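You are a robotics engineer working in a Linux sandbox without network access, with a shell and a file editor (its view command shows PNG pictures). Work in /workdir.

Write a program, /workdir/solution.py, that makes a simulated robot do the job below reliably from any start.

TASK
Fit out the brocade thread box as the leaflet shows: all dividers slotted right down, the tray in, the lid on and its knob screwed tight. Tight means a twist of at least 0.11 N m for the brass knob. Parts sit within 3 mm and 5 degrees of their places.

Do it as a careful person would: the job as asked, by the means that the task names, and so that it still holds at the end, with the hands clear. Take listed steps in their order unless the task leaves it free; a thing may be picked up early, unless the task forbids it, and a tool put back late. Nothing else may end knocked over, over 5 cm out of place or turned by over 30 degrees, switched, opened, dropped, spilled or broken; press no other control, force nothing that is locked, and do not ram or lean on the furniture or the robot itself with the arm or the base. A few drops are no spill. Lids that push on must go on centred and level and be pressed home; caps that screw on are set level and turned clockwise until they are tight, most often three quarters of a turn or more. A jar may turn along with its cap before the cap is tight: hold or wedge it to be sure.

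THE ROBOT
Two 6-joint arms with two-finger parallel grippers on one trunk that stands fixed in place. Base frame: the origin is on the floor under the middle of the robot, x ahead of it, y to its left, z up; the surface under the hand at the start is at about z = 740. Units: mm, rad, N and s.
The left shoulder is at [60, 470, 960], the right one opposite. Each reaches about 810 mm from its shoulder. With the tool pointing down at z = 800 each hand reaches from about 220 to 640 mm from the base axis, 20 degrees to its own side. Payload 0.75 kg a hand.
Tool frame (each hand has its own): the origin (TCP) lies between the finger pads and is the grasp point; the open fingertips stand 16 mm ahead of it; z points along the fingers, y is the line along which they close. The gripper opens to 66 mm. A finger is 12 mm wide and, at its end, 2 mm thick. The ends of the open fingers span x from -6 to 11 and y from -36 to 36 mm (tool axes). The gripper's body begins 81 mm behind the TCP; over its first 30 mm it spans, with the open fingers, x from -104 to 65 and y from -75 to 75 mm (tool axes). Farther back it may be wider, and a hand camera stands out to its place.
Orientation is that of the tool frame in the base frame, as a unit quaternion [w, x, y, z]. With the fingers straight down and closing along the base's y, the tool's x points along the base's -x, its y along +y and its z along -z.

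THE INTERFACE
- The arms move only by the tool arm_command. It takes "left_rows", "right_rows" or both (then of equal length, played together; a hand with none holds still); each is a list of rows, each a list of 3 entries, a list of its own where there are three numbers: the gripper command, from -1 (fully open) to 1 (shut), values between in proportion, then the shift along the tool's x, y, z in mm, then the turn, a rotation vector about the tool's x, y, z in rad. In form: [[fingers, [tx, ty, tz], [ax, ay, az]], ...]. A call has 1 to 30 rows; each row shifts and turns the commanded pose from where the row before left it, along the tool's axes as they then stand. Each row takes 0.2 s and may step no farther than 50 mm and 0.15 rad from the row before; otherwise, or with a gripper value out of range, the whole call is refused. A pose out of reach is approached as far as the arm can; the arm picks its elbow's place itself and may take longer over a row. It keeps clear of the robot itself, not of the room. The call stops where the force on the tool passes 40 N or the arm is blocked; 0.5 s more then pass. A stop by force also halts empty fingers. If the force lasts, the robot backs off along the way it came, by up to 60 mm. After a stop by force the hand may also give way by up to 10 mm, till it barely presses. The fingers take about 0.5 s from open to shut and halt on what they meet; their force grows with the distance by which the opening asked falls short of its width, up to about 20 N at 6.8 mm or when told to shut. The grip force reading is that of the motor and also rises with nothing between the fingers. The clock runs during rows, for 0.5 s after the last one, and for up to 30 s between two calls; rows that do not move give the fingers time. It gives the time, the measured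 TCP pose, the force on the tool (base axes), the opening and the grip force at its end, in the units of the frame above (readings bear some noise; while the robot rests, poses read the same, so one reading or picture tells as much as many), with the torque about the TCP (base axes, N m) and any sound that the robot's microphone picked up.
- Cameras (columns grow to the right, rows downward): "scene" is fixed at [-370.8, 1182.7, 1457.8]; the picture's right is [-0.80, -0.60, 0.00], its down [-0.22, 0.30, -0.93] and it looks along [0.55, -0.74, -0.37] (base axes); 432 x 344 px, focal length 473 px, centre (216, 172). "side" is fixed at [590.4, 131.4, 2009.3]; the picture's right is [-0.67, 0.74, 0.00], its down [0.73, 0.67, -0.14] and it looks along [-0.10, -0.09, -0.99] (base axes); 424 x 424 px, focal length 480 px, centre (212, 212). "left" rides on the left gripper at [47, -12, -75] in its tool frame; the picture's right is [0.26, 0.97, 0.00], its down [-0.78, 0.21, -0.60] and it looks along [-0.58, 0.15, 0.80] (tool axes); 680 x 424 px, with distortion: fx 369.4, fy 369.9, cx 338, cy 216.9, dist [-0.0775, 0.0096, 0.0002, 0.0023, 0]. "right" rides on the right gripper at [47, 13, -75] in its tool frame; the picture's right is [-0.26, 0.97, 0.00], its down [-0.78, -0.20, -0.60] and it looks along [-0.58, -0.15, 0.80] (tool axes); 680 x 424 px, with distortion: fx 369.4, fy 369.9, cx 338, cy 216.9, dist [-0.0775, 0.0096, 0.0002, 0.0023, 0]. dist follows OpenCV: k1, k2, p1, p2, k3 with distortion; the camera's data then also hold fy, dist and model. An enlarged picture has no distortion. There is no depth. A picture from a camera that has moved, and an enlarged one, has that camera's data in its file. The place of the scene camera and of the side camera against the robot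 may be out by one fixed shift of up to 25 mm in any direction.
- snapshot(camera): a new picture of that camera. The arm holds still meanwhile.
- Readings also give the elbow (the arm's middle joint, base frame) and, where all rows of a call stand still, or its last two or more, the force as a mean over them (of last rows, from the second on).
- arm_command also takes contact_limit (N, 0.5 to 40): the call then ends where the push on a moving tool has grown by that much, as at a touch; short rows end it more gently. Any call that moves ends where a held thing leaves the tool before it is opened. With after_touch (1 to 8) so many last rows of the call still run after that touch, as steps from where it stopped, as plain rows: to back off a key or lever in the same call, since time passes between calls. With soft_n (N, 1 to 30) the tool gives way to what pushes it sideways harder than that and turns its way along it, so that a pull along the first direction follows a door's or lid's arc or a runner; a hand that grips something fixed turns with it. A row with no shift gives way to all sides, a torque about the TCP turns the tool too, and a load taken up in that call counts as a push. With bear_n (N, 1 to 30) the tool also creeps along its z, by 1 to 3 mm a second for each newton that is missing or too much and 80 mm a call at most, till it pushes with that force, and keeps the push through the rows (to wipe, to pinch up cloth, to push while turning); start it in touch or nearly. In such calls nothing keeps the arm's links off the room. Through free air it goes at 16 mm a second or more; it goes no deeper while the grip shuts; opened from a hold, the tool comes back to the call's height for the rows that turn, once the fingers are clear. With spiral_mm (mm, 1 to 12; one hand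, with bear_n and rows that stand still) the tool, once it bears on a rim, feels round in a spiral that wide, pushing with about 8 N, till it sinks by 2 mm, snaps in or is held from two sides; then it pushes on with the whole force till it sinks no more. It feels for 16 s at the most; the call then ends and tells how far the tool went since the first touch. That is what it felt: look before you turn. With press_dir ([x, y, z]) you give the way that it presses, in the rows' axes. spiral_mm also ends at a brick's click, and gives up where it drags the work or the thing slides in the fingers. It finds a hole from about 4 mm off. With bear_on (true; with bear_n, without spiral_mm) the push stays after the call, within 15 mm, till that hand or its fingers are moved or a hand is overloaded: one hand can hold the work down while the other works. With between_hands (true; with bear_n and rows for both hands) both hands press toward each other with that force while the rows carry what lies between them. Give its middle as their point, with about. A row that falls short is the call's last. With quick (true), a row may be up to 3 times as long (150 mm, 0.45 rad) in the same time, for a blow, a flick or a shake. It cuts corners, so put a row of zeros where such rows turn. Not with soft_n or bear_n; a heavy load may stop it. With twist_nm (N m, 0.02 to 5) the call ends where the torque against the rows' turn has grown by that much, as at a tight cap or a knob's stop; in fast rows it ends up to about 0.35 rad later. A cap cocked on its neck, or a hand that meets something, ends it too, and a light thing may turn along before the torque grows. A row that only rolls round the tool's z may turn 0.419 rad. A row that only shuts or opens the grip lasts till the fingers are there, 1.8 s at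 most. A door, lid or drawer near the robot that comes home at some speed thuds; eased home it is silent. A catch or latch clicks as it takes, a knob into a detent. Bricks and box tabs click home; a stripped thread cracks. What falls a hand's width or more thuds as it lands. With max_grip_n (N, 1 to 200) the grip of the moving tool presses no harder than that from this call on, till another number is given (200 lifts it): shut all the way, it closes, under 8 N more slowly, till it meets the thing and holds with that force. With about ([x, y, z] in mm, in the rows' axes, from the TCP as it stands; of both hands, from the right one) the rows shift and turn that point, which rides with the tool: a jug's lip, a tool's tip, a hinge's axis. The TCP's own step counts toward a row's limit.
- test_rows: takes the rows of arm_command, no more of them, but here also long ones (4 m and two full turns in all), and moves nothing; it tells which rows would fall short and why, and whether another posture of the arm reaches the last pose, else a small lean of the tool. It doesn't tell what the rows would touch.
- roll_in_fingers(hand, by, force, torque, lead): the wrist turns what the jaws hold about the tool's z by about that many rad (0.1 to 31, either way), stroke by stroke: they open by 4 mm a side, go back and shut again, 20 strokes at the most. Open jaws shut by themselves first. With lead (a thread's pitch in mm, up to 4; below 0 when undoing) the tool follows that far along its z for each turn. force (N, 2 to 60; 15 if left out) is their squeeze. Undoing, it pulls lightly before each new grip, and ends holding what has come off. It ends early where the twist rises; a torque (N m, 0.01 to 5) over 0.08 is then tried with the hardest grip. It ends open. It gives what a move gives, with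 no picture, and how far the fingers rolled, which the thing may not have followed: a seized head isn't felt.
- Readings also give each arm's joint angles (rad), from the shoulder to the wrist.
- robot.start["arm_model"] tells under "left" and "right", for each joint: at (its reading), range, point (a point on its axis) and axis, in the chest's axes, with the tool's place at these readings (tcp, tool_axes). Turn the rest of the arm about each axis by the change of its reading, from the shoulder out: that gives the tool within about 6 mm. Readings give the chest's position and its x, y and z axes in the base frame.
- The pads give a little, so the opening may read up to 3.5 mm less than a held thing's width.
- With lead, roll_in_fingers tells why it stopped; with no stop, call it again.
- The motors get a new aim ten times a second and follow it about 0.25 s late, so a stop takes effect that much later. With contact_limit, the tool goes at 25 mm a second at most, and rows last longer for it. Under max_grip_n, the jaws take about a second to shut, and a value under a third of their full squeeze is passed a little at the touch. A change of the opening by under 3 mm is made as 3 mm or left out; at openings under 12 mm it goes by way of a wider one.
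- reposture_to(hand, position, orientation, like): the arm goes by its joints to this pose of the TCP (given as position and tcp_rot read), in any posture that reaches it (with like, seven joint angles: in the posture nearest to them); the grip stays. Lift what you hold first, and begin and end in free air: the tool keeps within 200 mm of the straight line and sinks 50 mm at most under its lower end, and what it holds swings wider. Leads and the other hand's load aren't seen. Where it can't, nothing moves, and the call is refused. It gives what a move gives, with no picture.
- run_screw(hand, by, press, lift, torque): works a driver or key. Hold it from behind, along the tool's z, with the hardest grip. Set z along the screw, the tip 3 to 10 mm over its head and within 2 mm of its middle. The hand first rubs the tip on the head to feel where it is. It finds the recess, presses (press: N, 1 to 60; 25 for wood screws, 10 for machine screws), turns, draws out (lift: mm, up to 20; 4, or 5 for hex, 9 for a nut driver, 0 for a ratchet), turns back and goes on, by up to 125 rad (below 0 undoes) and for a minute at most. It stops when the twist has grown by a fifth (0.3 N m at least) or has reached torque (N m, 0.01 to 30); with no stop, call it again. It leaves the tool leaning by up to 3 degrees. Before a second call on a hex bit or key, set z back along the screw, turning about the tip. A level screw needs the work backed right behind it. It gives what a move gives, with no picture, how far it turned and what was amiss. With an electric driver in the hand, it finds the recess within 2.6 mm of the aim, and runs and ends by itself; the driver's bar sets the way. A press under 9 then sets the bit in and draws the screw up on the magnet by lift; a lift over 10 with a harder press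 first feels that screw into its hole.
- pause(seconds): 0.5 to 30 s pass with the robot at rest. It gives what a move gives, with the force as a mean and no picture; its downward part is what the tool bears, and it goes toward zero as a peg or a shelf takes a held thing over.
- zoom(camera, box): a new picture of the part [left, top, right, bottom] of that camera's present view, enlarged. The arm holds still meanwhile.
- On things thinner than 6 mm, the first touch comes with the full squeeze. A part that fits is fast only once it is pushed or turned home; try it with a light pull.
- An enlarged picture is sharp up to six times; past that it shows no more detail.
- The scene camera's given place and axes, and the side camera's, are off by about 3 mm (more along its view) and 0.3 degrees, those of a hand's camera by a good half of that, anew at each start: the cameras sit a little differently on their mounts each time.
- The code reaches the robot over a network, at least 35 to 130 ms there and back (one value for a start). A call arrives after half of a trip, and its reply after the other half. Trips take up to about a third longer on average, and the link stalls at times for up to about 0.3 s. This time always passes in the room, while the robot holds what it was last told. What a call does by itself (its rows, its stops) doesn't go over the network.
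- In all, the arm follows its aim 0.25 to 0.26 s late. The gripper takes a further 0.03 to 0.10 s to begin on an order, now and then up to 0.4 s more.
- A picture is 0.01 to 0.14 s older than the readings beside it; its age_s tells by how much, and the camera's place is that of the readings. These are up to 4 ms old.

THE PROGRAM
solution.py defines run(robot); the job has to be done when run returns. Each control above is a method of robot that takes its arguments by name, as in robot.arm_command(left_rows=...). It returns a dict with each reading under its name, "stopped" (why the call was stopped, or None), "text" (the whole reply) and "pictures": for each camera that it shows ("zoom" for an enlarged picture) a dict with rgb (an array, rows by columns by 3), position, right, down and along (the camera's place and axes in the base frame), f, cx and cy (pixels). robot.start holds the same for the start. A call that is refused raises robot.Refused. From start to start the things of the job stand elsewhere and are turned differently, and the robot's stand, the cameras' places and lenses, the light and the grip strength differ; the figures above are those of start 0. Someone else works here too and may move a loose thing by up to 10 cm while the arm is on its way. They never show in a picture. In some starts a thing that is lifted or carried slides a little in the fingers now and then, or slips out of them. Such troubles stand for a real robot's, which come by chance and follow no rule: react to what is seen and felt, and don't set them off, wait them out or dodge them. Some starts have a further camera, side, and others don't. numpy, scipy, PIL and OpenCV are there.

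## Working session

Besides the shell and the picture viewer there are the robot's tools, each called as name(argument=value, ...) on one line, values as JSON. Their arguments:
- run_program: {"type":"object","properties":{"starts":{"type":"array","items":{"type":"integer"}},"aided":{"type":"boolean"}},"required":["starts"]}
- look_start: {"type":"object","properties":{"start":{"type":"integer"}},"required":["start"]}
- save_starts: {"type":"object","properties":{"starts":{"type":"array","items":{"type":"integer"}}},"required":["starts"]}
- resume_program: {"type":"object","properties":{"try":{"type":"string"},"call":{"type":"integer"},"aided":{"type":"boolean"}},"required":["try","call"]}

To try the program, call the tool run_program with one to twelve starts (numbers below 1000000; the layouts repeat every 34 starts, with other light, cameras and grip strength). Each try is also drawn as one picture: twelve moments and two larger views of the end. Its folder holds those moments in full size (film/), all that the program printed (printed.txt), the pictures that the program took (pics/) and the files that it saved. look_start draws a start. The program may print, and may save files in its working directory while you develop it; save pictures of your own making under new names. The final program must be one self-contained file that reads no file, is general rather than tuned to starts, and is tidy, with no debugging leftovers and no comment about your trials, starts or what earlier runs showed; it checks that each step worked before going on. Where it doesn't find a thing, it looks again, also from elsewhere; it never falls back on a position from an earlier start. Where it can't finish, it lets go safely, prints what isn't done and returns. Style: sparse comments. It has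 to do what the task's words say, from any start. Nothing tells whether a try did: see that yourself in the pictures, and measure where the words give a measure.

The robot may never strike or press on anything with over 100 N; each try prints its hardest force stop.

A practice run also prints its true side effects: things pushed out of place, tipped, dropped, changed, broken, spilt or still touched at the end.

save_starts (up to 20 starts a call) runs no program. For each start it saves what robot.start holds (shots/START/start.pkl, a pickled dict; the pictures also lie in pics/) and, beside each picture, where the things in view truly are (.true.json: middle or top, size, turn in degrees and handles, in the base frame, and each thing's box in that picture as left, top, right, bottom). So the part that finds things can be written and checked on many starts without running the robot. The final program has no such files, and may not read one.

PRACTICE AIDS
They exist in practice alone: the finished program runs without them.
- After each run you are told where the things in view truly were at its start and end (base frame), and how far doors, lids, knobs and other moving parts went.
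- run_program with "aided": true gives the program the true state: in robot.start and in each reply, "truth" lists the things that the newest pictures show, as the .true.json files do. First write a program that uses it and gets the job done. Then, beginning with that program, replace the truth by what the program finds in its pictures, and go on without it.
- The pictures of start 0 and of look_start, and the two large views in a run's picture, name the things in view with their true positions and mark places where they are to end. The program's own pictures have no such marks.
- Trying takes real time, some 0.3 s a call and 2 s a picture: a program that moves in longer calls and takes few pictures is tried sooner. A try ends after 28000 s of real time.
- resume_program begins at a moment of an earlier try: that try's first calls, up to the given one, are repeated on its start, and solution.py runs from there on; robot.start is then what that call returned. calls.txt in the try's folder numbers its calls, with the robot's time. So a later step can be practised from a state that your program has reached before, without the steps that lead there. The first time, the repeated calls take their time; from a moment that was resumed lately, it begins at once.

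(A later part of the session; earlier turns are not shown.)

```bash
cd /workdir && wc -l src/*.py && cat mk.sh && cat src/a_geom.py src/b_shapes.py
```

```text
  113 src/a_geom.py
  184 src/b_shapes.py
  259 src/c_vision.py
  285 src/d_arm.py
  284 src/e_cell.py
  400 src/f_hands.py
  362 src/g_job.py
 1887 total
#!/bin/sh
# usage: mk.sh [expfile] [statefile]
cd /workdir; cat src/[a-g]_*.py tools/hook.py ${1:-exp.py} tail.py > solution.py
[ -n "$2" ] && echo "STATE='$(cat $2)'" >> solution.py
python3 -m py_compile solution.py
"""Fits out the brocade thread box: dividers, tray, lid and knob, in the leaflet's order."""
from copy import copy
from functools import cache
from itertools import islice, product

import cv2
import numpy as np
from scipy.optimize import least_squares, linear_sum_assignment
from scipy.spatial.transform import Rotation

UP = np.array([0., 0., 1.])
HANDS = ('left', 'right')


# ---------------------------------------------------------------- geometry

def unit(v):
    v = np.asarray(v, float)
    return v / np.maximum(np.linalg.norm(v, axis=-1, keepdims=True), 1e-9)


def wrap(angle, period=2 * np.pi):
    return (angle + period / 2) % period - period / 2


def rot(v):
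    return cv2.Rodrigues(np.asarray(v, float))[0]


def rotvec(R):
    return Rotation.from_matrix(R).as_rotvec()


def square(axes):
    """The rotation whose columns are nearest to these three axes."""
    u, _, v = np.linalg.svd(np.array(axes, float).T)
    return u @ v


def pose(p=(0, 0, 0), R=None):
    T = np.eye(4)
    T[:3, 3] = p
    if R is not None:
        T[:3, :3] = R
    return T


def shifted(T, shifts):
    poses = np.tile(T, (len(shifts), 1, 1))
    poses[:, :3, 3] += shifts
    return poses


def about(point, turn):
    return pose(point, rot(turn)) @ pose(-np.asarray(point, float))


def turned(p, yaw):
    return pose(p, rot([0, 0, yaw]))


def inv(T):
    return pose(-T[:3, :3].T @ T[:3, 3], T[:3, :3].T)


def apply(T, P):
    return np.asarray(P, float) @ T[:3, :3].T + T[:3, 3]


def yaw_of(T):
    return np.arctan2(T[1, 0], T[0, 0])


def tilt_of(T):
    return np.degrees(np.arccos(np.clip(T[2, 2], -1, 1)))


def nudge(T, d):
    """T shifted by d[:3] and turned by d[3:], both in its own axes."""
    return T @ pose(d[:3], rot(d[3:]))


def offset(A, B):
    """The d for which nudge(A, d) is B."""
    D = inv(A) @ B
    return np.r_[D[:3, 3], rotvec(D[:3, :3])]


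def raised(T, dz):
    return pose((0, 0, dz)) @ T


def between(A, B, s):
    R = A[:3, :3]
    return pose(A[:3, 3] + s * (B[:3, 3] - A[:3, 3]), R @ rot(s * rotvec(R.T @ B[:3, :3])))


def pointing(yaw, lean=0., tip=0.):
    """Tool axes for fingers that point down and lean toward yaw; tip leans them along their closing line."""
    return rot([0, 0, yaw]) @ np.diag([-1., 1., -1.]) @ rot([0, -lean, 0]) @ rot([tip, 0, 0])


def spread(mm, deg):
    """Covariance of a pose from its standard deviations."""
    return np.diag(np.r_[np.ones(3) * mm, np.radians(np.ones(3) * deg)] ** 2)


def carried(cov, M):
    """The covariance of T @ M, given that of T."""
    A = np.zeros((6, 6))
    A[:3, :3] = A[3:, 3:] = M[:3, :3].T
    A[:3, 3:] = M[:3, :3].T @ np.cross(np.eye(3), M[:3, 3]).T
    return A @ cov @ A.T

# ---------------------------------------------------------------- the parts

BOX = np.array([200., 140., 78.])
WALL, FLOOR, LEDGE, LINER = 5., 4., 44., 5.
TRAY = np.array([188., 128., 26.])
TRAY_WALL, TRAY_FLOOR, SPINE_TOP = 3., 3., 25.
CARD, SLOT, MOUTH, CORNER = 3., 3.8, 2.5, 4.
LID, PLUG, STUD = np.array([206., 146., 10.]), 6., 10.
KNOB, NECK = (26., 18.), 6.
RAIL, RAILS_AT, RACK_SLOTS = (12., 320., 12.), (-38., 38.), np.arange(-140., 141., 40.)
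LONG_AT, CROSS_AT = (-21.5, 21.5), (-47., 0., 47.)
BRIGHT = unit([1, 1, 1])
HUES = {'long': unit([1, -.7, -.3]), 'cross': unit([-1, .6, .4]), 'low': unit([.7, .3, -1]), 'tray': unit([-1, 0, 1]),
        'knob': unit([.8, .2, -1])}


class Shape:
    """Edges of a part as points, each with the two faces that meet there, and the blocks that hide them."""

    def __init__(self, hue=None, creases=.5, dark=False):
        self.hue, self.creases, self.dark, self.rows, self.blocks = hue, creases, dark, [], []

    def edge(self, a, b, n1, n2, convex=True, key=None, step=4., weight=1., tinted=True):
        a, b, n1, n2 = (np.array(v, float) for v in (a, b, n1, n2))
        t = unit(b - a)
        into = unit(np.cross(n1, t))
        into *= np.sign(into @ n2) * (-1 if convex else 1)
        n = max(1, int(np.linalg.norm(b - a) / step + .47))
        key = np.zeros(3) if key is None else key
        hue = self.hue if tinted and self.hue is not None else np.zeros(3)
        for s in (np.arange(n) + .5) / n:
            self.rows.append(np.r_[a + s * (b - a), t, n1, n2, into, key, hue, weight])

    def ring(self, hx, hy, z, n1, outward, **more):
        for sx, sy in ((1, 0), (-1, 0), (0, 1), (0, -1)):
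            c, d = np.array([sx * hx, sy * hy, z]), np.array([abs(sy) * hx, abs(sx) * hy, 0])
            self.edge(c - d, c + d, n1, (sx * outward, sy * outward, 0), **more)

    def posts(self, hx, hy, z0, z1, convex=True, **more):
        s = 1 if convex else -1
        for sx in (-1, 1):
            for sy in (-1, 1):
                self.edge((sx * hx, sy * hy, z0), (sx * hx, sy * hy, z1), (s * sx, 0, 0), (0, s * sy, 0), convex, **more)

    def drum(self, r, z0, z1, weight=1., sides=24):
        ring = [rot([0, 0, 2 * np.pi * i / sides])[:, 0] for i in range(sides)]
        for a, b, c in zip(ring, ring[1:] + ring[:1], ring[2:] + ring[:2]):
            self.edge(r * a + z1 * UP, r * b + z1 * UP, UP, unit(a + b), weight=weight)
            self.edge(r * a + z0 * UP, r * b + z0 * UP, -UP, unit(a + b), weight=weight / 2)
            self.edge(r * b + z0 * UP, r * b + z1 * UP, unit(a + b), unit(b + c), step=2., weight=weight)
        self.block((-.7 * r, -.7 * r, z0), (.7 * r, .7 * r, z1))

    def block(self, lo, hi):
        self.blocks.append(np.sort([lo, hi], axis=0))

    def shell(self, size, wall, floor):
        hx, hy, h = size[0] / 2, size[1] / 2, size[2]
        self.block((-hx, -hy, 0), (hx, hy, floor))
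        for s in (-1, 1):
            self.block((s * hx, -hy, 0), (s * (hx - wall), hy, h))
            self.block((-hx, s * hy, 0), (hx, s * (hy - wall), h))

    def card(self, length, z0, z1, slots, depth, corner):
        """An upright card along x; slots are cut from above if depth > 0, else from below."""
        h = length / 2

        def side(z, d):
            line = [(-h + corner, z)]
            for x in slots if d else ():
                m = np.sign(d) * MOUTH
                line += [(x - SLOT / 2 - MOUTH, z), (x - SLOT / 2, z - m), (x - SLOT / 2, z - d),
                         (x + SLOT / 2, z - d), (x + SLOT / 2, z - m), (x + SLOT / 2 + MOUTH, z)]
            return line + [(h - corner, z)]
        loop = (side(z0, min(depth, 0)) + [(h, z0 + corner), (h, z1 - corner)]
                + side(z1, max(depth, 0))[::-1] + [(-h, z1 - corner), (-h, z0 + corner)])
        for (xa, za), (xb, zb) in zip(loop, loop[1:] + loop[:1]):
            if np.hypot(xb - xa, zb - za) < 4.5:
                continue
            n = unit([zb - za, 0, xa - xb])
            for s in (-1, 1):
                y = s * CARD / 2
                self.edge((xa, y, za), (xb, y, zb), n, (0, s, 0), key=BRIGHT if n[2] > .9 else None,
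                          step=4. if abs(n[2]) > .9 else 2.5)
        self.block((-h, -CARD / 2, z0), (h, CARD / 2, z1))

    def done(self):
        r = np.array(self.rows)
        self.points, self.tangents, self.n1, self.n2, self.into, self.keys, self.hues = np.split(r[:, :21], 7, axis=1)
        self.weights = r[:, 21]
        self.blocks = np.array(self.blocks, float)
        lo, hi = self.points.min(0), self.points.max(0)
        self.corners = np.array([(x, y, z) for x in (lo[0], hi[0]) for y in (lo[1], hi[1]) for z in (lo[2], hi[2])])
        return self


def box_shape():
    s = Shape()
    hx, hy, h = BOX[0] / 2, BOX[1] / 2, BOX[2]
    ix, iy = hx - WALL, hy - WALL
    s.ring(hx, hy, h, UP, 1, key=BRIGHT, step=5.)
    s.ring(ix, iy, h, UP, -1, key=BRIGHT, step=5.)
    s.ring(hx, hy, 0, -UP, 1, step=10., weight=.5)
    s.posts(hx, hy, 0, h, step=8.)
    s.shell(BOX, WALL, FLOOR)
    for e in (-1, 1):
        x = e * (ix - LINER)
        cuts = (-iy - SLOT / 2,) + LONG_AT + (iy + SLOT / 2,)
        for a, b in zip(cuts, cuts[1:]):
            s.edge((x, a + 5, LEDGE), (x, b - 5, LEDGE), UP, (-e, 0, 0), key=BRIGHT, step=6.)
            s.edge((e * ix, a + 5, LEDGE), (e * ix, b - 5, LEDGE), UP, (-e, 0, 0), False, key=BRIGHT, step=6.)
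            s.block((x, a + SLOT / 2, 0), (e * ix, b - SLOT / 2, LEDGE))
        for y in LONG_AT:
            for d in (-1, 1):
                s.edge((x, y + d * SLOT / 2, FLOOR + 6), (x, y + d * SLOT / 2, LEDGE - 4), (-e, 0, 0), (0, -d, 0), step=5.)
    return s.done()


def tray_shape():
    s = Shape(HUES['tray'])
    hx, hy, h = TRAY[0] / 2, TRAY[1] / 2, TRAY[2]
    s.ring(hx, hy, h, UP, 1, key=BRIGHT, step=5.)
    s.ring(hx - TRAY_WALL, hy - TRAY_WALL, h, UP, -1, key=BRIGHT, step=5.)
    s.ring(hx - TRAY_WALL, hy - TRAY_WALL, TRAY_FLOOR, UP, -1, convex=False, key=BRIGHT, step=8., weight=.7)
    s.ring(hx, hy, 0, -UP, 1, step=8., weight=.7, tinted=False)
    s.posts(hx, hy, 0, h, tinted=False)
    s.shell(TRAY, TRAY_WALL, TRAY_FLOOR)
    s.card(TRAY[0] - 2 * TRAY_WALL, TRAY_FLOOR, SPINE_TOP, CROSS_AT, 11., CORNER)
    return s.done()


def lid_shape():
    s = Shape(-BRIGHT, creases=0., dark=True)
    hx, hy = LID[:2] / 2 - .2
    s.ring(hx, hy, LID[2], UP, 1, step=5.)
    s.ring(hx, hy, PLUG, -UP, 1, step=5., weight=.3)
    s.block((-hx, -hy, PLUG), (hx, hy, LID[2]))
    return s.done()


def knob_shape():
    s = Shape(HUES['knob'], creases=0.)
    s.drum(KNOB[0] / 2 + .3, NECK, KNOB[1] - 1.7)
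    return s.done()


def rack_shape():
    s = Shape(-BRIGHT)
    ends = np.r_[-RAIL[1] / 2, np.repeat(RACK_SLOTS, 2) + np.tile([-2, 2], len(RACK_SLOTS)), RAIL[1] / 2]
    w, h = RAIL[0] / 2, RAIL[2]
    for x, (a, b) in product(RAILS_AT, ends.reshape(-1, 2)):
        for e, y in ((-1, a), (1, b)):
            s.edge((x + e * w, a, h), (x + e * w, b, h), UP, (e, 0, 0), key=BRIGHT, step=7.)
            s.edge((x + e * w, a, 0), (x + e * w, b, 0), -UP, (e, 0, 0), step=12., weight=.4)
            if abs(y) == RAIL[1] / 2:
                s.edge((x - w, y, h), (x + w, y, h), UP, (0, e, 0), key=BRIGHT, step=2.)
        s.block((x - w, a, 0), (x + w, b, h))
    return s.done()


def fingers_shape():
    """The outline of the open fingertips as their own hand's camera sees it, in the tool's frame."""
    s = Shape(-BRIGHT)
    for e in (-1, 1):
        s.edge((8, 33 * e, 15.85), (0, 33 * e, 15.9), (0, -e, 0), UP, step=.7)
        s.edge((8.65, 35 * e, 14), (15.45, 50 * e, -20), (1, 0, .3), (-.5, e, .5), step=2.4)
    s.block((-6, -36, 0), (-5, -35, 1))
    return s.done()


def divider_shape(kind):
    s = Shape(HUES[kind])
    length, height, slots, depth = DIVIDERS[kind]
    s.card(length, 0., height, slots, depth, CORNER)
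    return s.done()


DIVIDERS = {'long': (189., 40., CROSS_AT, 20.), 'cross': (129., 40., LONG_AT, -20.), 'low': (121., 22., (0.,), -11.)}
SHAPES = {'fingers': fingers_shape(), 'box': box_shape(), 'tray': tray_shape(), 'lid': lid_shape(), 'knob': knob_shape(),
          'rack': rack_shape(), **{kind: divider_shape(kind) for kind in DIVIDERS}}

# The solid parts of a hand that holds something thin, in the tool's frame.
GRIPPER = np.array([[(-9, -9, -8), (11, 9, 17)], [(-16, -22, -40), (20, 22, -8)], [(-22, -35, -60), (24, 35, -40)],
                    [(-28, -45, -81), (30, 45, -60)], [(-104, -75, -220), (65, 75, -81)]], float)
```

```bash
cd /workdir && cat src/d_arm.py
```

```text
# ---------------------------------------------------------------- the arms

JOINTS = [0, 1, 3, 4, 5, 6]
FRICTION = np.array([3, 15, -10, 5, 6, 3]) * 1e-3
REACH, HAND, OPEN, WRIST, TOUCH = 597., 200., 66., 2.8, 6.
# Likely size of the unknowns: six joint offsets, four joints' bend under weight, the camera's shift and turn.
ERRORS = np.r_[np.radians([.7, .7, .9, 2., 1.3, 3.5, .4, .4, .4, .4]), .4, .4, .4, np.radians([.2, .2, .2])]


class Trouble(Exception):
    """A step didn't work."""


class Lost(Trouble):
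    """A part isn't where it was thought to be."""


class Slipped(Lost):
    """A part has left the fingers."""


class Arm:
    """Poses are true ones: the readings corrected by the errors that calibration finds."""

    def __init__(self, robot, name):
        start, model = robot.start, robot.start['arm_model'][name]
        chest = pose(start['chest position'], square(start['chest axes']))
        self.robot, self.name = robot, name
        self.side = 1 if name == 'left' else -1
        self.zero, self.limits = (np.array(model[k], float)[JOINTS] for k in ('at', 'range'))
        self.points = apply(chest, np.array(model['point'])[JOINTS])
        self.axes = unit(np.array(model['axis'])[JOINTS] @ chest[:3, :3].T)
        self.shoulder = self.points[1]
        self.home = chest @ pose(model['tcp'], square(model['tool_axes']))
        self.errors = np.zeros(len(ERRORS))
        self.q, self.goal, self.aim = self.zero, self.zero, self.home
        self.droop = np.zeros(6)
        self.width, self.load, self.mate = OPEN, None, None
        self.read(start)
        self.lens = View(start['pictures'][name])
        self.mount = inv(self.chain(self.q)[0]) @ self.lens.T

    def chain(self, q):
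        """The tool's pose as it would be read at these joint angles, and its Jacobian."""
        R, p, J = np.eye(3), np.zeros(3), np.zeros((6, 6))
        for i, (point, axis) in enumerate(zip(self.points, self.axes)):
            J[i, :3], J[i, 3:] = R @ point + p, R @ axis
            R = R @ rot(axis * (q[i] - self.zero[i]))
            p = J[i, :3] - R @ point
        T = pose(p, R) @ self.home
        J[:, :3] = np.cross(J[:, 3:], T[:3, 3] - J[:, :3])
        return T, J.T

    def solve(self, T, q):
        for _ in range(40):
            F, J = self.chain(q)
            miss = np.r_[T[:3, 3] - F[:3, 3], HAND * rotvec(T[:3, :3] @ F[:3, :3].T)]
            if np.abs(miss).max() < .01:
                return q
            J[3:] *= HAND
            step = np.linalg.solve(J.T @ J + 4 * np.eye(6), J.T @ miss)
            q = q + step * min(1, .4 / np.abs(step).max())
        return None

    def bend(self, q, errors=None):
        errors = self.errors if errors is None else errors
        return errors[:6] + np.r_[0, errors[6:10] * self.chain(q)[1][2, 1:5] / [500, 300, 200, 200], 0]

    def tool(self, q=None, errors=None):
        q = self.q if q is None else q
        return self.chain(q + self.bend(q, errors))[0]

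    @property
    def T(self):
        return self.tool()

    def camera(self, q, errors=None):
        return nudge(self.tool(q, errors) @ self.mount, (self.errors if errors is None else errors)[10:])

    def stretch(self, T):
        """How far the wrist is from the shoulder, plus what the shoulder's limit costs when the wrist is low."""
        out = T[..., :3, 3] - HAND * T[..., :3, 2] - self.shoulder
        return np.linalg.norm(out, axis=-1) + np.clip(3 - out[..., 2] / 4.2, 0, 30)

    def wrist_bend(self, T):
        """The angle between forearm and tool; the wrist works badly when it is nearly straight."""
        out = T[..., :3, 3] - HAND * T[..., :3, 2] - self.shoulder
        way = unit(out)
        along = np.minimum(np.linalg.norm(out, axis=-1, keepdims=True) / (REACH + 9), 1)
        forearm = along * way - np.sqrt(1 - along ** 2) * unit(UP - way * way[..., 2:])
        return np.arccos(np.clip((forearm * T[..., :3, 2]).sum(-1), -1, 1))

    def strain(self, T, lift):
        """How ill it suits the arm to be at these poses and as much above them; infinite where it can't."""
        far = np.maximum(self.stretch(T), self.stretch(raised(T, lift)))
        out = T[..., :2, 3] - self.shoulder[:2]
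        twist = np.degrees(np.abs(wrap(np.arctan2(-T[..., 0, 1], T[..., 1, 1]) - np.arctan2(out[..., 1], out[..., 0]))))
        bend = self.wrist_bend(T)
        cost = np.maximum(far - 555, 0) ** 2 / 80 + twist / 16 + 25 * np.maximum(.7 - bend, 0)
        return np.where((far < REACH - 2) & (twist < 125) & (bend > .42), cost, np.inf)

    def joints(self, T, near=None):
        """The joint readings at which the tool is at T, or None."""
        if self.stretch(T) > REACH + 6:
            return None
        if near is None:
            out = T[:3, 3] - HAND * T[:3, 2] - self.shoulder
            way = np.arctan2(out[1], out[0])
            near = np.array([-self.side * way, .4, 1.2, 0, 1.3, self.side * wrap(np.arctan2(-T[0, 1], T[1, 1]) - way)])
        q = self.solve(T, near)
        if q is None:
            return None
        q = q - self.bend(q - self.bend(q))
        q[5] = wrap(q[5])
        fine = (q > self.limits[:, 0] + .01).all() and (q < self.limits[:, 1] - .01).all()
        return q if fine and q[2] > .2 and q[4] > .3 and abs(q[3]) < 1.9 else None

    def can(self, *poses):
        return all(self.joints(T) is not None for T in poses)

    def drawn_in(self, T, margin=8.):
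        """T, moved level toward the shoulder as far as is needed to reach it."""
        inward = unit((self.shoulder - T[:3, 3] + HAND * T[:3, 2]) * [1, 1, 0])
        for _ in range(4):
            T = pose(inward * max(self.stretch(T) - REACH + margin, 0)) @ T
        return T

    def read(self, reply):
        w, x, y, z = reply[self.name + '_tcp_rot']
        T = pose(reply[self.name + '_position'], Rotation.from_quat([x, y, z, w]).as_matrix())
        coarse = np.array(reply[self.name + '_joint angles'], float)[JOINTS]
        q = self.solve(T, coarse)
        self.q = coarse if q is None else q
        self.opening, self.force = reply[self.name + '_opening'], np.array(reply[self.name + '_force'])
        self.twist = reply[self.name + '_ft_torque'][2]

    def rebase(self):
        """Takes the present pose as the commanded one, after a call that the robot has cut short or steered itself."""
        self.goal, self.aim = self.q, self.chain(self.q)[0]

    def rows(self, rows, **options):
        grip = 1 - 2 * self.width / OPEN
        rows = [[grip, np.asarray(d[:3], float).tolist(), np.asarray(d[3:], float).tolist()] for d in rows]
        reply = self.robot.arm_command(**{self.name + '_rows': rows}, **options)
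        self.read(reply)
        if self.load and not self.holds(self.load):
            self.load = None
            self.rebase()
            raise Slipped(f'a part slipped out of the {self.name} hand')
        return reply

    def holds(self, width):
        return -min(.65 * width, 3.6) < self.opening - width < 2

    def follow(self, path, **options):
        """Runs through these joint readings, one a row. Returns why it was stopped, if it was."""
        poses = [self.aim]
        for q in path:
            A, B = poses[-1], self.chain(q - self.droop)[0]
            d = offset(A, B)
            n = int(max(np.linalg.norm(d[:3]) / 49, np.linalg.norm(d[3:]) / .148)) + 1
            poses += [between(A, B, (i + 1) / n) for i in range(n)]
        rows = [offset(A, B) for A, B in zip(poses, poses[1:])]
        self.goal, self.aim = path[-1], poses[-1]
        for i in range(0, len(rows), 30):
            stopped = self.rows(rows[i:i + 30], **options)['stopped']
            if stopped:
                self.rebase()
                return stopped
        return None

    def travel(self, *poses):
        """Goes through free air, by the joints, by way of these poses."""
        path = [self.goal]
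        for T in poses:
            a, b = path[-1], self.joints(T)
            if b is None:
                raise Trouble(f'the {self.name} arm has no posture for a pose')
            marks = [self.chain(a + s * (b - a))[0] for s in np.linspace(0, 1, 9)]
            steps = np.array([offset(A, B) for A, B in zip(marks, marks[1:])])
            n = int(8 * max(np.linalg.norm(steps[:, :3], axis=1).max() / 32, np.linalg.norm(steps[:, 3:], axis=1).max() / .11)) + 2
            s = np.arange(1, n + 1) / n
            path += [a + t * (b - a) for t in s - np.sin(2 * np.pi * s) / 20]
        stopped = self.follow(path[1:] + path[-1:])
        if stopped:
            raise Trouble(f'the {self.name} arm was stopped: {stopped}')

    def line(self, T, pace):
        A = self.tool(self.goal)
        d = offset(A, T)
        n = int(max(np.linalg.norm(d[:3]), 200 * np.linalg.norm(d[3:])) / pace) + 1
        path = [self.goal]
        for i in range(n):
            path.append(self.joints(between(A, T, (i + 1) / n), path[-1]))
            if path[-1] is None:
                raise Trouble(f'a pose is beyond the reach of the {self.name} arm')
        return path[1:]

    def glide(self, T, pace=10., shake=1., rest=8, **options):
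        """Goes straight to T. A tremble about as large as the joints' friction keeps them from lagging."""
        path = self.line(T, pace)
        sizes = np.r_[np.full(len(path), shake), np.linspace(1.2, .7, rest) * shake]
        path += path[-1:] * rest
        sizes *= (-1) ** (np.arange(len(sizes))[::-1] // 2)
        path = [q + FRICTION * size for q, size in zip(path, sizes)] + path[-1:]
        return self.follow(path, **options)

    def settle(self, T, pace=10., within=(1., 1., 2., .5, .5, .5), tries=3, frame=None):
        """Glides to T and learns how far the joints droop there, till the frame is within so many mm and degrees.

        Returns False if the hand has come down on something."""
        frame = pose(T[:3, 3]) if frame is None else frame
        for i in range(tries):
            if self.glide(T, pace, 1.2) or self.force[2] > TOUCH:
                return False
            miss = offset(frame, self.T @ inv(T) @ frame)
            good = (np.abs(np.r_[miss[:3], np.degrees(miss[3:])]) < within).all()
            log('   settle', i, showd(miss), self.force)  #dev
            self.droop = self.droop + (self.q - self.goal) * (.25 if good else (.75, .5, .35)[min(i, 2)])
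            if good:
                break
        return True

    def rub(self, force, shift=(0, 0, 0), rows=8, **options):
        """Bears straight down with that force while the tool is shifted."""
        R = self.aim[:3, :3]
        self.rows([np.r_[R.T @ shift / rows, 0, 0, 0]] * rows, bear_n=force, press_dir=(-R[2]).tolist(), **options)
        self.rebase()

    def roll(self, angle, rate=.4, sink=0., **options):
        """Turns the tool about its own axis, clockwise for fingers that point down. Returns why it was stopped."""
        n = int(abs(angle) / rate) + 1
        stopped = self.rows([[0, 0, sink / n, 0, 0, angle / n]] * n, **options)['stopped']
        self.goal, self.aim = self.goal - np.eye(6)[5] * self.side * angle, nudge(self.aim, [0, 0, sink, 0, 0, angle])
        if stopped or 'bear_n' in options:
            self.rebase()
        return stopped

    def wind(self, angle):
        """Rolls the wrist to that angle from its middle."""
        self.roll(self.side * self.goal[5] + angle)

    def grip(self, width, **options):
        self.width, self.load = width, None
        self.rows([np.zeros(6)], **options)

    def look(self, points=None):
        """A picture from this hand once it has come to rest, enlarged about the points if there are any."""
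        reply = self.robot.pause(seconds=.6)
        for arm in (self, self.mate):
            arm.read(reply)
        if points is None:
            return self.view(self.robot.snapshot(camera=self.name))
        uv = self.lens.pixels(apply(inv(self.camera(self.q)), points))
        size = np.array([self.lens.w, self.lens.h])
        half = size / 2 * np.clip(((uv.max(0) - uv.min(0) + 30) / size).max(), .2, 1)
        middle = np.clip((uv.max(0) + uv.min(0)) / 2, half, size - half)
        return self.view(self.robot.zoom(camera=self.name, box=np.r_[middle - half, middle + half].tolist()))

    def view(self, reply):
        view = View(next(iter(reply['pictures'].values())))
        view.q, view.T, view.other = self.q, self.camera(self.q), self.mate.T
        view.hide_fingers(self.name, self.opening)
        return view

    def find_mount(self, views):
        """Learns from the fingertips in its pictures how the camera truly sits on the hand."""
        views = [copy(v) for v in views]
        for v in views:
            v.T, v.hidden = self.mount, np.zeros_like(v.hidden)
        found = fit(views, SHAPES['fingers'], pose(), carried(spread(2., .17), inv(self.mount)), tries=3)
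        if found.good(.5):
            self.mount = inv(found.T) @ self.mount

    def viewpoint(self, target, azimuth, elevation, distance, roll=0.):
        """The tool pose from which the camera sees the target between the fingertips; azimuth is that of the sight line."""
        R = pointing(azimuth, np.radians(67) - elevation) @ rot([self.side * .12, 0, 0])
        ray = rot([0, 0, azimuth]) @ [np.cos(elevation), 0, -np.sin(elevation)]
        R = rot(ray * roll) @ R
        return pose(target - distance * ray - R @ self.mount[:3, 3], R)

    def bearing(self, p):
        return np.arctan2(p[1] - self.shoulder[1], p[0] - self.shoulder[0])
```

```bash
cd /workdir && cat src/f_hands.py
```

```text
# ---------------------------------------------------------------- handling

IN_HAND, STEADY, SLID = spread([2., 1., 2.], [1., 3., 1.]), spread([.8, .5, .8], [.5, 1.5, .4]), spread([5., 1., 5.], [1., 8., 2.])
LEANING = carried(spread(0., [4., 0., 0.]), pose((0, 0, -RAIL[2] / 2)))
# For each part: the height of what is pinched, how deep the fingers take it, its width between them,
# the most that they may lean, and how far over its seat it has to pass.
HOLDS = {'long': (40., 30., CARD, 36, 88.), 'cross': (40., 30., CARD, 21, 88.), 'low': (22., 12., CARD, 27, 45.),
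         'tray': (SPINE_TOP, 18., CARD, 36, 48.), 'lid': (LID[2] + STUD, 9., 6., 45, 22.),
         'knob': (KNOB[1], 12., KNOB[0], 36, 26.), 'lid by knob': (LID[2] + KNOB[1], 11., KNOB[0], 36, 22.)}
# For each divider: the height in its base at which it enters its slots, and how askew it passes the box's rim.
ENTRIES = {'long': (LEDGE - .5, 14.), 'cross': (FLOOR + 19.5, 17.), 'low': (TRAY_FLOOR + 13.5, 0.)}
SEATS = {'long': [pose((0, y, FLOOR)) for y in LONG_AT], 'cross': [turned((x, 0, FLOOR), np.pi / 2) for x in CROSS_AT],
         'tray': [pose((0, 0, LEDGE))], 'low': [turned((x, 0, TRAY_FLOOR), np.pi / 2) for x in CROSS_AT],
         'lid': [pose((0, 0, BOX[2] - PLUG))], 'knob': [pose((0, 0, LID[2]))]}
# Twists in N m: the first is enough if the fingers then slip, the second is aimed at.
FIRM, TIGHT = .13, .2


def pinch(point, yaw, lean, middle=3.):
    """The tool's pose with the middle of its fingertips at that point; lean is in degrees."""
    return pose(point, pointing(yaw, np.radians(lean))) @ pose((-middle, 0, -TIPS))


@cache
def grasps_of(kind, upright=False):
    """Ways to pinch a part, in its own frame, and what each costs."""
    top, depth, _, most, _ = HOLDS[kind]
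    turns, step = (2, 3) if kind in DIVIDERS or kind == 'tray' else (24, 9)
    grasps, costs = [], []
    for yaw, lean in product(np.arange(turns) * 2 * np.pi / turns, [0] if upright else range(0, most + 1, step)):
        a = np.radians(lean)
        point = rot([0, 0, yaw]) @ [depth / 2 * np.tan(a), 0, top - depth + 6 * np.sin(a)]
        grasps.append(pinch(point, yaw, lean, 0. if kind == 'knob' else 3.))
        costs.append((lean - (0 if kind == 'knob' else 9)) ** 2 / 25)
    return np.array(grasps), np.array(costs)


def clashes(T, width, points, margin=5.):
    """Whether a hand at T, open that wide, would meet any of the points."""
    blocks = GRIPPER + [[[-margin, -margin - width / 2, -margin], [margin, margin + width / 2, 0]]]
    P = apply(inv(T), points)[:, None]
    return ((P > blocks[:, 0]) & (P < blocks[:, 1])).all(2).any()


class Hands(Cell):
    """Picking up, lining up and setting down."""

    def watch(self, eye, height=80., lower=0.):
        """Brings the idle hand's camera to where it sees the box and what is held over it."""
        target = self.box.p + height * UP
        for azimuth, elevation in ((52, 42), (62, 42), (42, 42), (72, 45), (62, 34), (52, 52), (80, 36)):
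            T = eye.viewpoint(target, -eye.side * np.radians(azimuth), np.radians(elevation - lower), 400)
            if eye.can(T):
                if np.linalg.norm(eye.T[:3, 3] - T[:3, 3]) > 25:
                    self.rise(eye)
                    eye.travel(T)
                    eye.glide(T)
                    self.watched = None
                return
        raise Trouble('there is no place to watch the box from')

    def approach(self, arm, T):
        """Goes to T, or as near it as the arm reaches, from high enough to pass over everything."""
        self.rise(arm)
        heights = (CLEAR - T[2, 3], 0) if T[2, 3] < CLEAR - 25 else (0,)
        arm.travel(*[arm.drawn_in(raised(T, z)) for z in heights])

    def leave(self, arm):
        arm.glide(arm.drawn_in(raised(arm.tool(arm.goal), 45), 0), 12, 0, 0)
        arm.width = OPEN
        self.rise(arm)

    def check(self, arm, part, mm, deg):
        """Measures a part from where the hand is."""
        view = arm.look(part.corners())
        found = self.measure(view, part, self.looseness(part, mm, deg), (.8, .15))
        if not found.good(.45, 12):
            raise Lost(f'the {part.kind} is not where it was')
        part.put(self.grounded(view, part, found.T) if part.resting else found.T)

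    def looseness(self, part, mm, deg):
        if not part.resting:
            return spread(mm, 2 * deg)
        return spread([mm, mm, .4], [.15, .15, deg]) + LEANING * (part.kind in DIVIDERS)

    def take(self, arm, part, grasp):
        top, depth, width, _, _ = HOLDS[part.hold]
        way = yaw_of(part.T @ grasp) + np.pi
        if part.kind in DIVIDERS:
            way += np.sign(wrap(arm.bearing(part.p) - way)) * np.radians(50)
        elif part.kind != 'tray':
            way = arm.bearing(part.p)
        distance = 330 if part.kind in ('tray', 'lid') else 270
        views = [arm.drawn_in(arm.viewpoint(part.p + 15 * UP, w, np.radians(55), distance)) for w in (way, arm.bearing(part.p))]
        self.approach(arm, next((T for T in views if arm.can(T)), views[-1]))
        self.check(arm, part, 4., 2.)
        self.approach(arm, raised(part.T @ grasp, depth + 40))
        self.check(arm, part, *((2., .7) if part.kind == 'lid' else (.7, .3)))
        T, part.origin = part.T @ grasp, part.T
        arm.grip(width + 14)
        free = arm.settle(raised(T, depth + 5)) and arm.settle(T, 6, (1.5, 1.5, 1.5, 1, 1, 1), 4)
        if not free and arm.T[2, 3] > T[2, 3] + 5:
            raise Lost(f'something is in the way over the {part.kind}')
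        log('at grasp', showd(offset(T, arm.T)))  #dev
        if part.kind == 'tray':
            found = self.measure(arm.look(), part, (1., .5), (1., .3))
            if found.shown > 25 and found.score < .3:
                raise Lost('the tray has moved')
        arm.grip(0)
        log('shut', arm.opening, arm.force)  #dev
        self.take_hold(arm, part)
        arm.glide(raised(T, 20), 4, rest=4)
        log('lift', arm.opening, showd(offset(raised(T, 20), arm.T)), arm.force)  #dev
        self.rise(arm)

    def take_hold(self, arm, part):
        """Notes that the shut fingers hold a part, which they have drawn to the middle between them."""
        top, depth, width, _, _ = HOLDS[part.hold]
        if not arm.holds(width):
            raise Lost(f'the fingers missed the {part.kind}')
        part.attach(arm)
        part.rel = pose((0, -apply(part.rel, (0, 0, top - depth / 2))[1], 0)) @ part.rel
        part.resting, arm.load = False, width

    def let_go(self, arm, part, base, seat):
        arm.grip(HOLDS[part.hold][2] + 11)
        part.carrier, part.rel = base, seat

    def sight(self, eye, base, part=None, own=IN_HAND):
        """Measures the box, the base in it and a part, all in one picture."""
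        view = eye.look(np.vstack([self.box.corners(), (part or base).corners()]))
        for spreads in ((2.5, 1.5), (7., 4.)):
            found = self.measure(view, self.box, spreads, (.3, .08) if self.watched is eye else (1., .3))
            if found.good(.55, 40):
                self.box.put(found.T)
                self.watched = eye
                break
        if base is self.tray:
            found = self.measure(view, base, (.7, .3), (.1, .03))
            if found.good(.5, 60):
                base.put(found.T)
        if part is None:
            return True
        if part.carrier in self.arms:
            pads = pose((0, 0, -10)) @ part.rel
            found = self.measure(view, part, carried(own, pads), (.3, .1))
            if not found.good(.6, 25):
                found = max(found, self.measure(view, part, carried(SLID, pads), (.3, .1), 4), key=lambda f: f.score - .1 * (f is not found))
        else:
            found = self.measure(view, part, own, (.3, .1))
        if found.good(.45, 25):
            part.put(found.T)
        return found.good(.45, 25)

    def bring(self, part, T, pace=5., within=(1., 1., 2., .6, .6, .4), tries=2):
        """Settles the hand so that the part in it is at T."""
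        return part.carrier.settle(T @ inv(part.rel), pace, within, tries, T)

    def slot_in(self, arm, card, base, seat):
        """Lines a divider up at the mouths of its slots and lets it slide down them."""
        entry, skew = ENTRIES[card.kind]
        skew *= np.sign(wrap(arm.bearing(base.p) - yaw_of(base.T @ seat @ inv(card.rel)) - np.pi))
        rim = self.box.p[2] + BOX[2] - base.p[2]

        def at(z, yaw=0., aside=0.):
            return base.T @ raised(seat, z - seat[2, 3]) @ turned((0, aside, 0), np.radians(yaw))

        def tell(s):  #dev
            log(s, showd(offset(base.T @ seat, card.T)), arm.force, arm.opening)  #dev
        self.approach(arm, at(rim + 50, skew) @ inv(card.rel))
        self.bring(card, at(rim + 12, skew), 10, (2, 2, 3, 1, 1, 1))
        self.sight(arm.mate, base, card)
        tell('hover')  #dev
        if skew:
            self.bring(card, at(rim + 4, skew), tries=1)
            self.bring(card, at(LEDGE + 6, skew))
            self.bring(card, at(LEDGE + 6), 8, tries=1)
            self.sight(arm.mate, base, card, STEADY)
            tell('square seen')  #dev
        for aside in (0, 0, 2, -2, 3.5, -3.5):
            self.bring(card, at(entry + 4, 0, aside), within=(1, .8, 2, 1, 1, .4))
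            self.bring(card, at(entry, 0, aside), within=(1, .7, 1.8, 1, 1, .4), tries=6)
            tell('in')  #dev
            if self.drop(arm, card, base, seat, aside):
                return self.leave(arm)
            card.put(at(entry + 1, 0, aside))
            self.take_hold(arm, card)
            self.sight(arm.mate, base, card, SLID)
            tell('held again')  #dev
        self.let_go(arm, card, base, inv(base.T) @ card.T)
        self.leave(arm)

    def drop(self, arm, card, base, seat, aside):
        """Lets a divider go and feels whether it has gone down; if not, the fingers end shut on it."""
        hold = inv(card.rel)
        # With the fingertips 5 mm over where the card's top belongs, they shut on nothing once it is down.
        depth = HOLDS[card.kind][0] - apply(hold, [(-3, 0, TIPS), (9, 0, TIPS)])[:, 2].min()
        over = base.T @ seat @ pose((0, aside, depth + 5))
        self.let_go(arm, card, base, seat)
        for again in range(3):
            if again:
                arm.glide(raised(arm.tool(arm.goal), -4), 2, rest=4)
                arm.grip(CARD + 11)
            if again or card.kind != 'long':
                arm.settle(over @ hold, 5, (2, .7, 1.8, 1, 1, .4), 4, over)
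            arm.grip(0)
            log('feel', arm.opening, showd(offset(over, arm.T @ inv(hold))))  #dev
            if arm.opening < 1:
                return True
        return False

    def lower_in(self, arm, tray, box, seat):
        """Sets the tray into the box: one corner first, then level along each of the two walls there."""
        half, dip = TRAY[:2] / 2, 9.
        signs = np.sign(apply(inv(box.T), arm.shoulder)[:2])
        corner = seat[:3, :3].T @ np.r_[signs * half, 0]
        tilt = np.array([-signs[1] / half[1], signs[0] / half[0], 0]) * (dip + 6) / 2

        def at(z, gaps, shares):
            place = np.r_[signs * (BOX[:2] / 2 - WALL - gaps), z]
            return box.T @ pose(place, rot(tilt * np.r_[shares, 0]) @ seat[:3, :3]) @ pose(-corner)

        def tell(s):  #dev
            log(s, showd(offset(box.T @ seat, tray.T)), arm.force, arm.opening)  #dev
        self.hover(arm, tray, at(BOX[2] + 40, 1, (0, 0)))
        tell('hover')  #dev
        self.bring(tray, at(BOX[2] + 6, 5, (1, 1)), 8)
        self.sight(arm.mate, box, tray, STEADY)
        self.bring(tray, at(BOX[2] - dip, 5, (1, 1)), 4, (1.2, 1.2, 1.5, .6, .6, .3), 5)
        tell('dipped')  #dev
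        for gaps, shares in (((5, -1), (1, 1)), ((5, -3), (0, 1)), ((-1, -2.5), (0, 1)), ((-3, -2.5), (0, 0))):
            self.bring(tray, at(BOX[2] - dip, np.array(gaps), shares), 1.5, (1.5, 1.5, 2, 1, 1, 1))
        self.sight(arm.mate, box, tray)
        tell('level seen')  #dev
        self.bring(tray, box.T @ raised(seat, 4), 4, tries=1)
        tell('down')  #dev
        self.let_go(arm, tray, box, seat)
        self.leave(arm)

    def hover(self, arm, part, T):
        """Shows a part to the other hand's camera, high over the box."""
        self.approach(arm, T @ inv(part.rel))
        arm.settle(arm.tool(arm.goal), tries=1)
        self.sight(arm.mate, self.box, part)

    def put_lid(self, arm, lid, box, seat):
        """Rests the lid on the rim with one corner dipped in, and rubs it toward that corner and back till it drops."""
        inward = np.r_[np.sign(apply(inv(box.T), arm.shoulder)[:2]), 0]
        tilt = rot(np.r_[-inward[1] / TRAY[1], inward[0] / TRAY[0], 0] * 9)
        # The dark lid shows its edges only well clear of the dark box.
        self.hover(arm, lid, box.T @ raised(seat, 105))
        self.bring(lid, box.T @ pose(-4 * inward + (BOX[2] + 14) * UP, tilt @ seat[:3, :3]), 8, (1.2, 1.2, 2, .8, .8, .4), 4)
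        arm.rub(3.)
        log('down', showd(offset(box.T @ seat, lid.T)), arm.force, arm.opening)  #dev
        for share in (3.5, -3, 0):
            arm.rub(3., (apply(box.T, share * inward) - lid.p) * [1, 1, 0], 12)
            log('rub', showd(offset(box.T @ seat, lid.T)), arm.force, arm.opening)  #dev
        self.let_go(arm, lid, box, seat)
        self.leave(arm)

    def over_lid(self, arm, p):
        """The upright pose, at the wrist's present angle, in which the hand holds a knob that stands at p."""
        return pinch(p + NECK * UP, yaw_of(arm.tool(arm.goal)) + np.pi, 0, 0.)

    def true_up(self, arm, knob, lid):
        """Stands the knob on the lid and pinches it crosswise, which leaves it upright and in the middle of the hand."""
        spot = apply(lid.T, LID[2] * UP) + 36 * unit((arm.shoulder - lid.p) * [1, 1, 0])
        arm.wind(0.)
        T = self.over_lid(arm, spot)
        arm.settle(raised(T, 24), 10, (2, 2, 3, 1, 1, 2), 2)
        arm.settle(raised(T, 7), 6, (1, 1, 1.5, .5, .5, 2))
        arm.glide(raised(T, -4), 1.5)
        tell(self, arm, 'stood')  #dev
        for angle in (0., np.pi / 2):
            self.let_go(arm, knob, lid, inv(lid.T) @ turned(np.r_[knob.p[:2], spot[2]], 0))
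            arm.wind(angle)
            arm.settle(self.over_lid(arm, knob.p), 3, (.7, .7, 1, .5, .5, 2), 4)
            arm.grip(0)
            log('pinch', arm.opening, showd(offset(self.over_lid(arm, knob.p), arm.T)))  #dev
            self.take_hold(arm, knob)
        arm.glide(raised(arm.T, 25), 5, 0, 0)

    def find_stud(self, arm, lid):
        """Measures the lid with the hand's own camera, at four angles of the wrist."""
        arm.settle(arm.drawn_in(self.over_lid(arm, lid.p + 90 * UP), 0), 10, (2, 2, 3, 1, 1, 2), 2)
        views = []
        for angle in (2.4, .8, -.8, -2.4):
            arm.wind(angle)
            views.append(arm.look())
        for v in views: self.measure(v, lid, (2.5, 1.), (1., .2), 4)  #dev
        found = self.measure(views[0], lid, (2.5, 1.), (1., .2), 4, more=views[1:])
        if found.good(.35, 40):
            self.box.put(turned(np.r_[found.T[:2, 3], lid.p[2]], yaw_of(found.T)) @ inv(lid.rel))

    def tug(self, arm, knob, lid):
        """Lifts the knob a little and tells from the lid's pattern whether the lid has come along."""
        before = arm.look()
        z0 = arm.T[2, 3]  #dev
        arm.glide(raised(arm.T, 6), 1.5)
        after = arm.look()
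        a, b = (view.smooth.mean(2).astype(np.uint8) for view in (before, after))
        mask = 1 - cv2.dilate(before.hidden, np.ones((25, 25), np.uint8))
        cv2.circle(mask, np.int32(after.project(apply(knob.T, 12 * UP))).tolist(), 90, 0, -1)
        spots = cv2.goodFeaturesToTrack(a, 200, .05, 8, mask=mask)[:, 0]
        P = before.on_plane(spots, lid.p[2] + LID[2])
        flow, due = cv2.calcOpticalFlowPyrLK(a, b, spots, None)[0] - spots, after.project(P) - spots
        on_lid = (np.abs(apply(inv(lid.T), P)[:, :2]) < LID[:2] / 2 - 5).all(1)
        shares = ((flow * due).sum(1) / (due * due).sum(1))[on_lid]
        log('tug', len(shares), 'lift %.1f' % (arm.T[2, 3] - z0), np.percentile(shares, [10, 50, 90]), arm.force)  #dev
        return np.median(shares) < .5

    def start_thread(self, arm, knob, lid):
        """Lowers the knob over the stud till a light pull shows that the thread has caught."""
        for attempt in range(12):
            if attempt % 2 == 0:
                self.true_up(arm, knob, lid)
                self.find_stud(arm, lid)
            aside = rot([0, 0, 2.4 * attempt]) @ [1.2 * (attempt > 2), 0, LID[2]]
            T = self.over_lid(arm, apply(lid.T, aside))
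            T = pose(apply(T, (0, 0, TIPS + NECK)) - apply(T, knob.rel[:3, 3])) @ T
            arm.settle(raised(T, STUD + 12), 6, (.7, .7, 1.5, .5, .5, 2))
            arm.settle(raised(T, STUD + 4), 2, (.4, .4, 1.5, .5, .5, 2), 6)
            tell(self, arm, 'over')  #dev
            arm.glide(raised(T, 4), 1.5)
            tell(self, arm, 'down')  #dev
            if self.tug(arm, knob, lid):
                arm.glide(raised(T, 5), 1.5)
                return
            arm.glide(raised(T, STUD + 12), 4, rest=2)
        raise Trouble('the knob does not start on its stud')

    def screw_on(self, arm, knob, lid, seat):
        """Sets the knob on its stud, runs it down in strokes and tightens it."""
        self.approach(arm, lid.T @ raised(seat, 45) @ inv(knob.rel))
        self.start_thread(arm, knob, lid)
        tell(self, arm, 'caught')  #dev
        p = np.r_[knob.p[:2], lid.p[2] + LID[2] + 1]
        self.let_go(arm, knob, lid, seat)
        snug = False
        for _ in range(18):
            arm.wind(-WRIST)
            arm.settle(self.over_lid(arm, p), 5, (1, 1, 1.5, .5, .5, 2), 5)
            if snug and self.tighten(arm):
                return self.leave(arm)
            if snug:
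                snug = False
                continue
            arm.grip(0)
            if not arm.holds(KNOB[0]):
                raise Lost('the knob has come off its stud')
            snug = arm.roll(2 * WRIST, .3, 3., twist_nm=.06)
            log('stroke', bool(snug), arm.opening, arm.twist, arm.force, np.round(arm.T[:3, 3] - p, 1))  #dev
            arm.grip(KNOB[0] + 11)
        raise Lost('the knob does not get tight')

    def tighten(self, arm):
        """Turns a snug knob in small steps; true if the twist has risen far enough over that of the empty hand."""
        idle = []
        for _ in range(3):
            arm.roll(.1)
            idle.append(arm.twist)
        arm.grip(0)
        twists, tight = [], False
        while len(twists) < 24 and not tight:
            arm.roll(.05, sink=.3 if twists else 4.)
            twists.append(arm.twist - max(np.median(idle), .02))
            tight = sum(t > TIGHT for t in twists) > 1 or sum(t > FIRM for t in twists) > 5
        log('tighten', idle, np.round(twists, 2))  #dev
        arm.grip(KNOB[0] + 11)
        return tight

    def set_down(self, arm, part, T):
        """Stands a part on the board at T."""
        self.approach(arm, raised(T, 40) @ inv(part.rel))
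        self.bring(part, raised(T, 8), 8, (2, 2, 2, 1, 1, 2))
        arm.rub(2.)
        self.let_go(arm, part, self.rack, inv(self.rack.T) @ turned(np.r_[part.p[:2], T[2, 3]], yaw_of(part.T)))
        part.resting = True
        self.leave(arm)

    def drag(self, arm, thing, grasp, width, path):
        """Pinches a wall or a rail of that width and slides the thing through the poses of the path."""
        T = thing.T @ grasp
        self.approach(arm, raised(T, 45))
        arm.grip(width + 17)
        if not (arm.settle(raised(T, 24)) and arm.settle(T, 6, (1.5, 1.5, 1.5, 1, 1, 1))):
            raise Trouble(f'something is in the way over the {thing.kind}')
        arm.grip(0)
        log('pinched', thing.kind, arm.opening, showd(offset(T, arm.T)), arm.force)  #dev
        if arm.opening > 1:
            hold = inv(arm.T) @ thing.T
            for U in path:
                arm.glide(raised(U @ inv(hold), -1), 6, rest=4 if U is path[-1] else 0)
            T = arm.T @ hold
            log('dragged', show(T), 'aim', show(path[-1]), arm.opening, arm.force)  #dev
            thing.put(turned(np.r_[T[:2, 3], thing.p[2]], yaw_of(T)))
        arm.grip(width + 17)
        self.leave(arm)
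```

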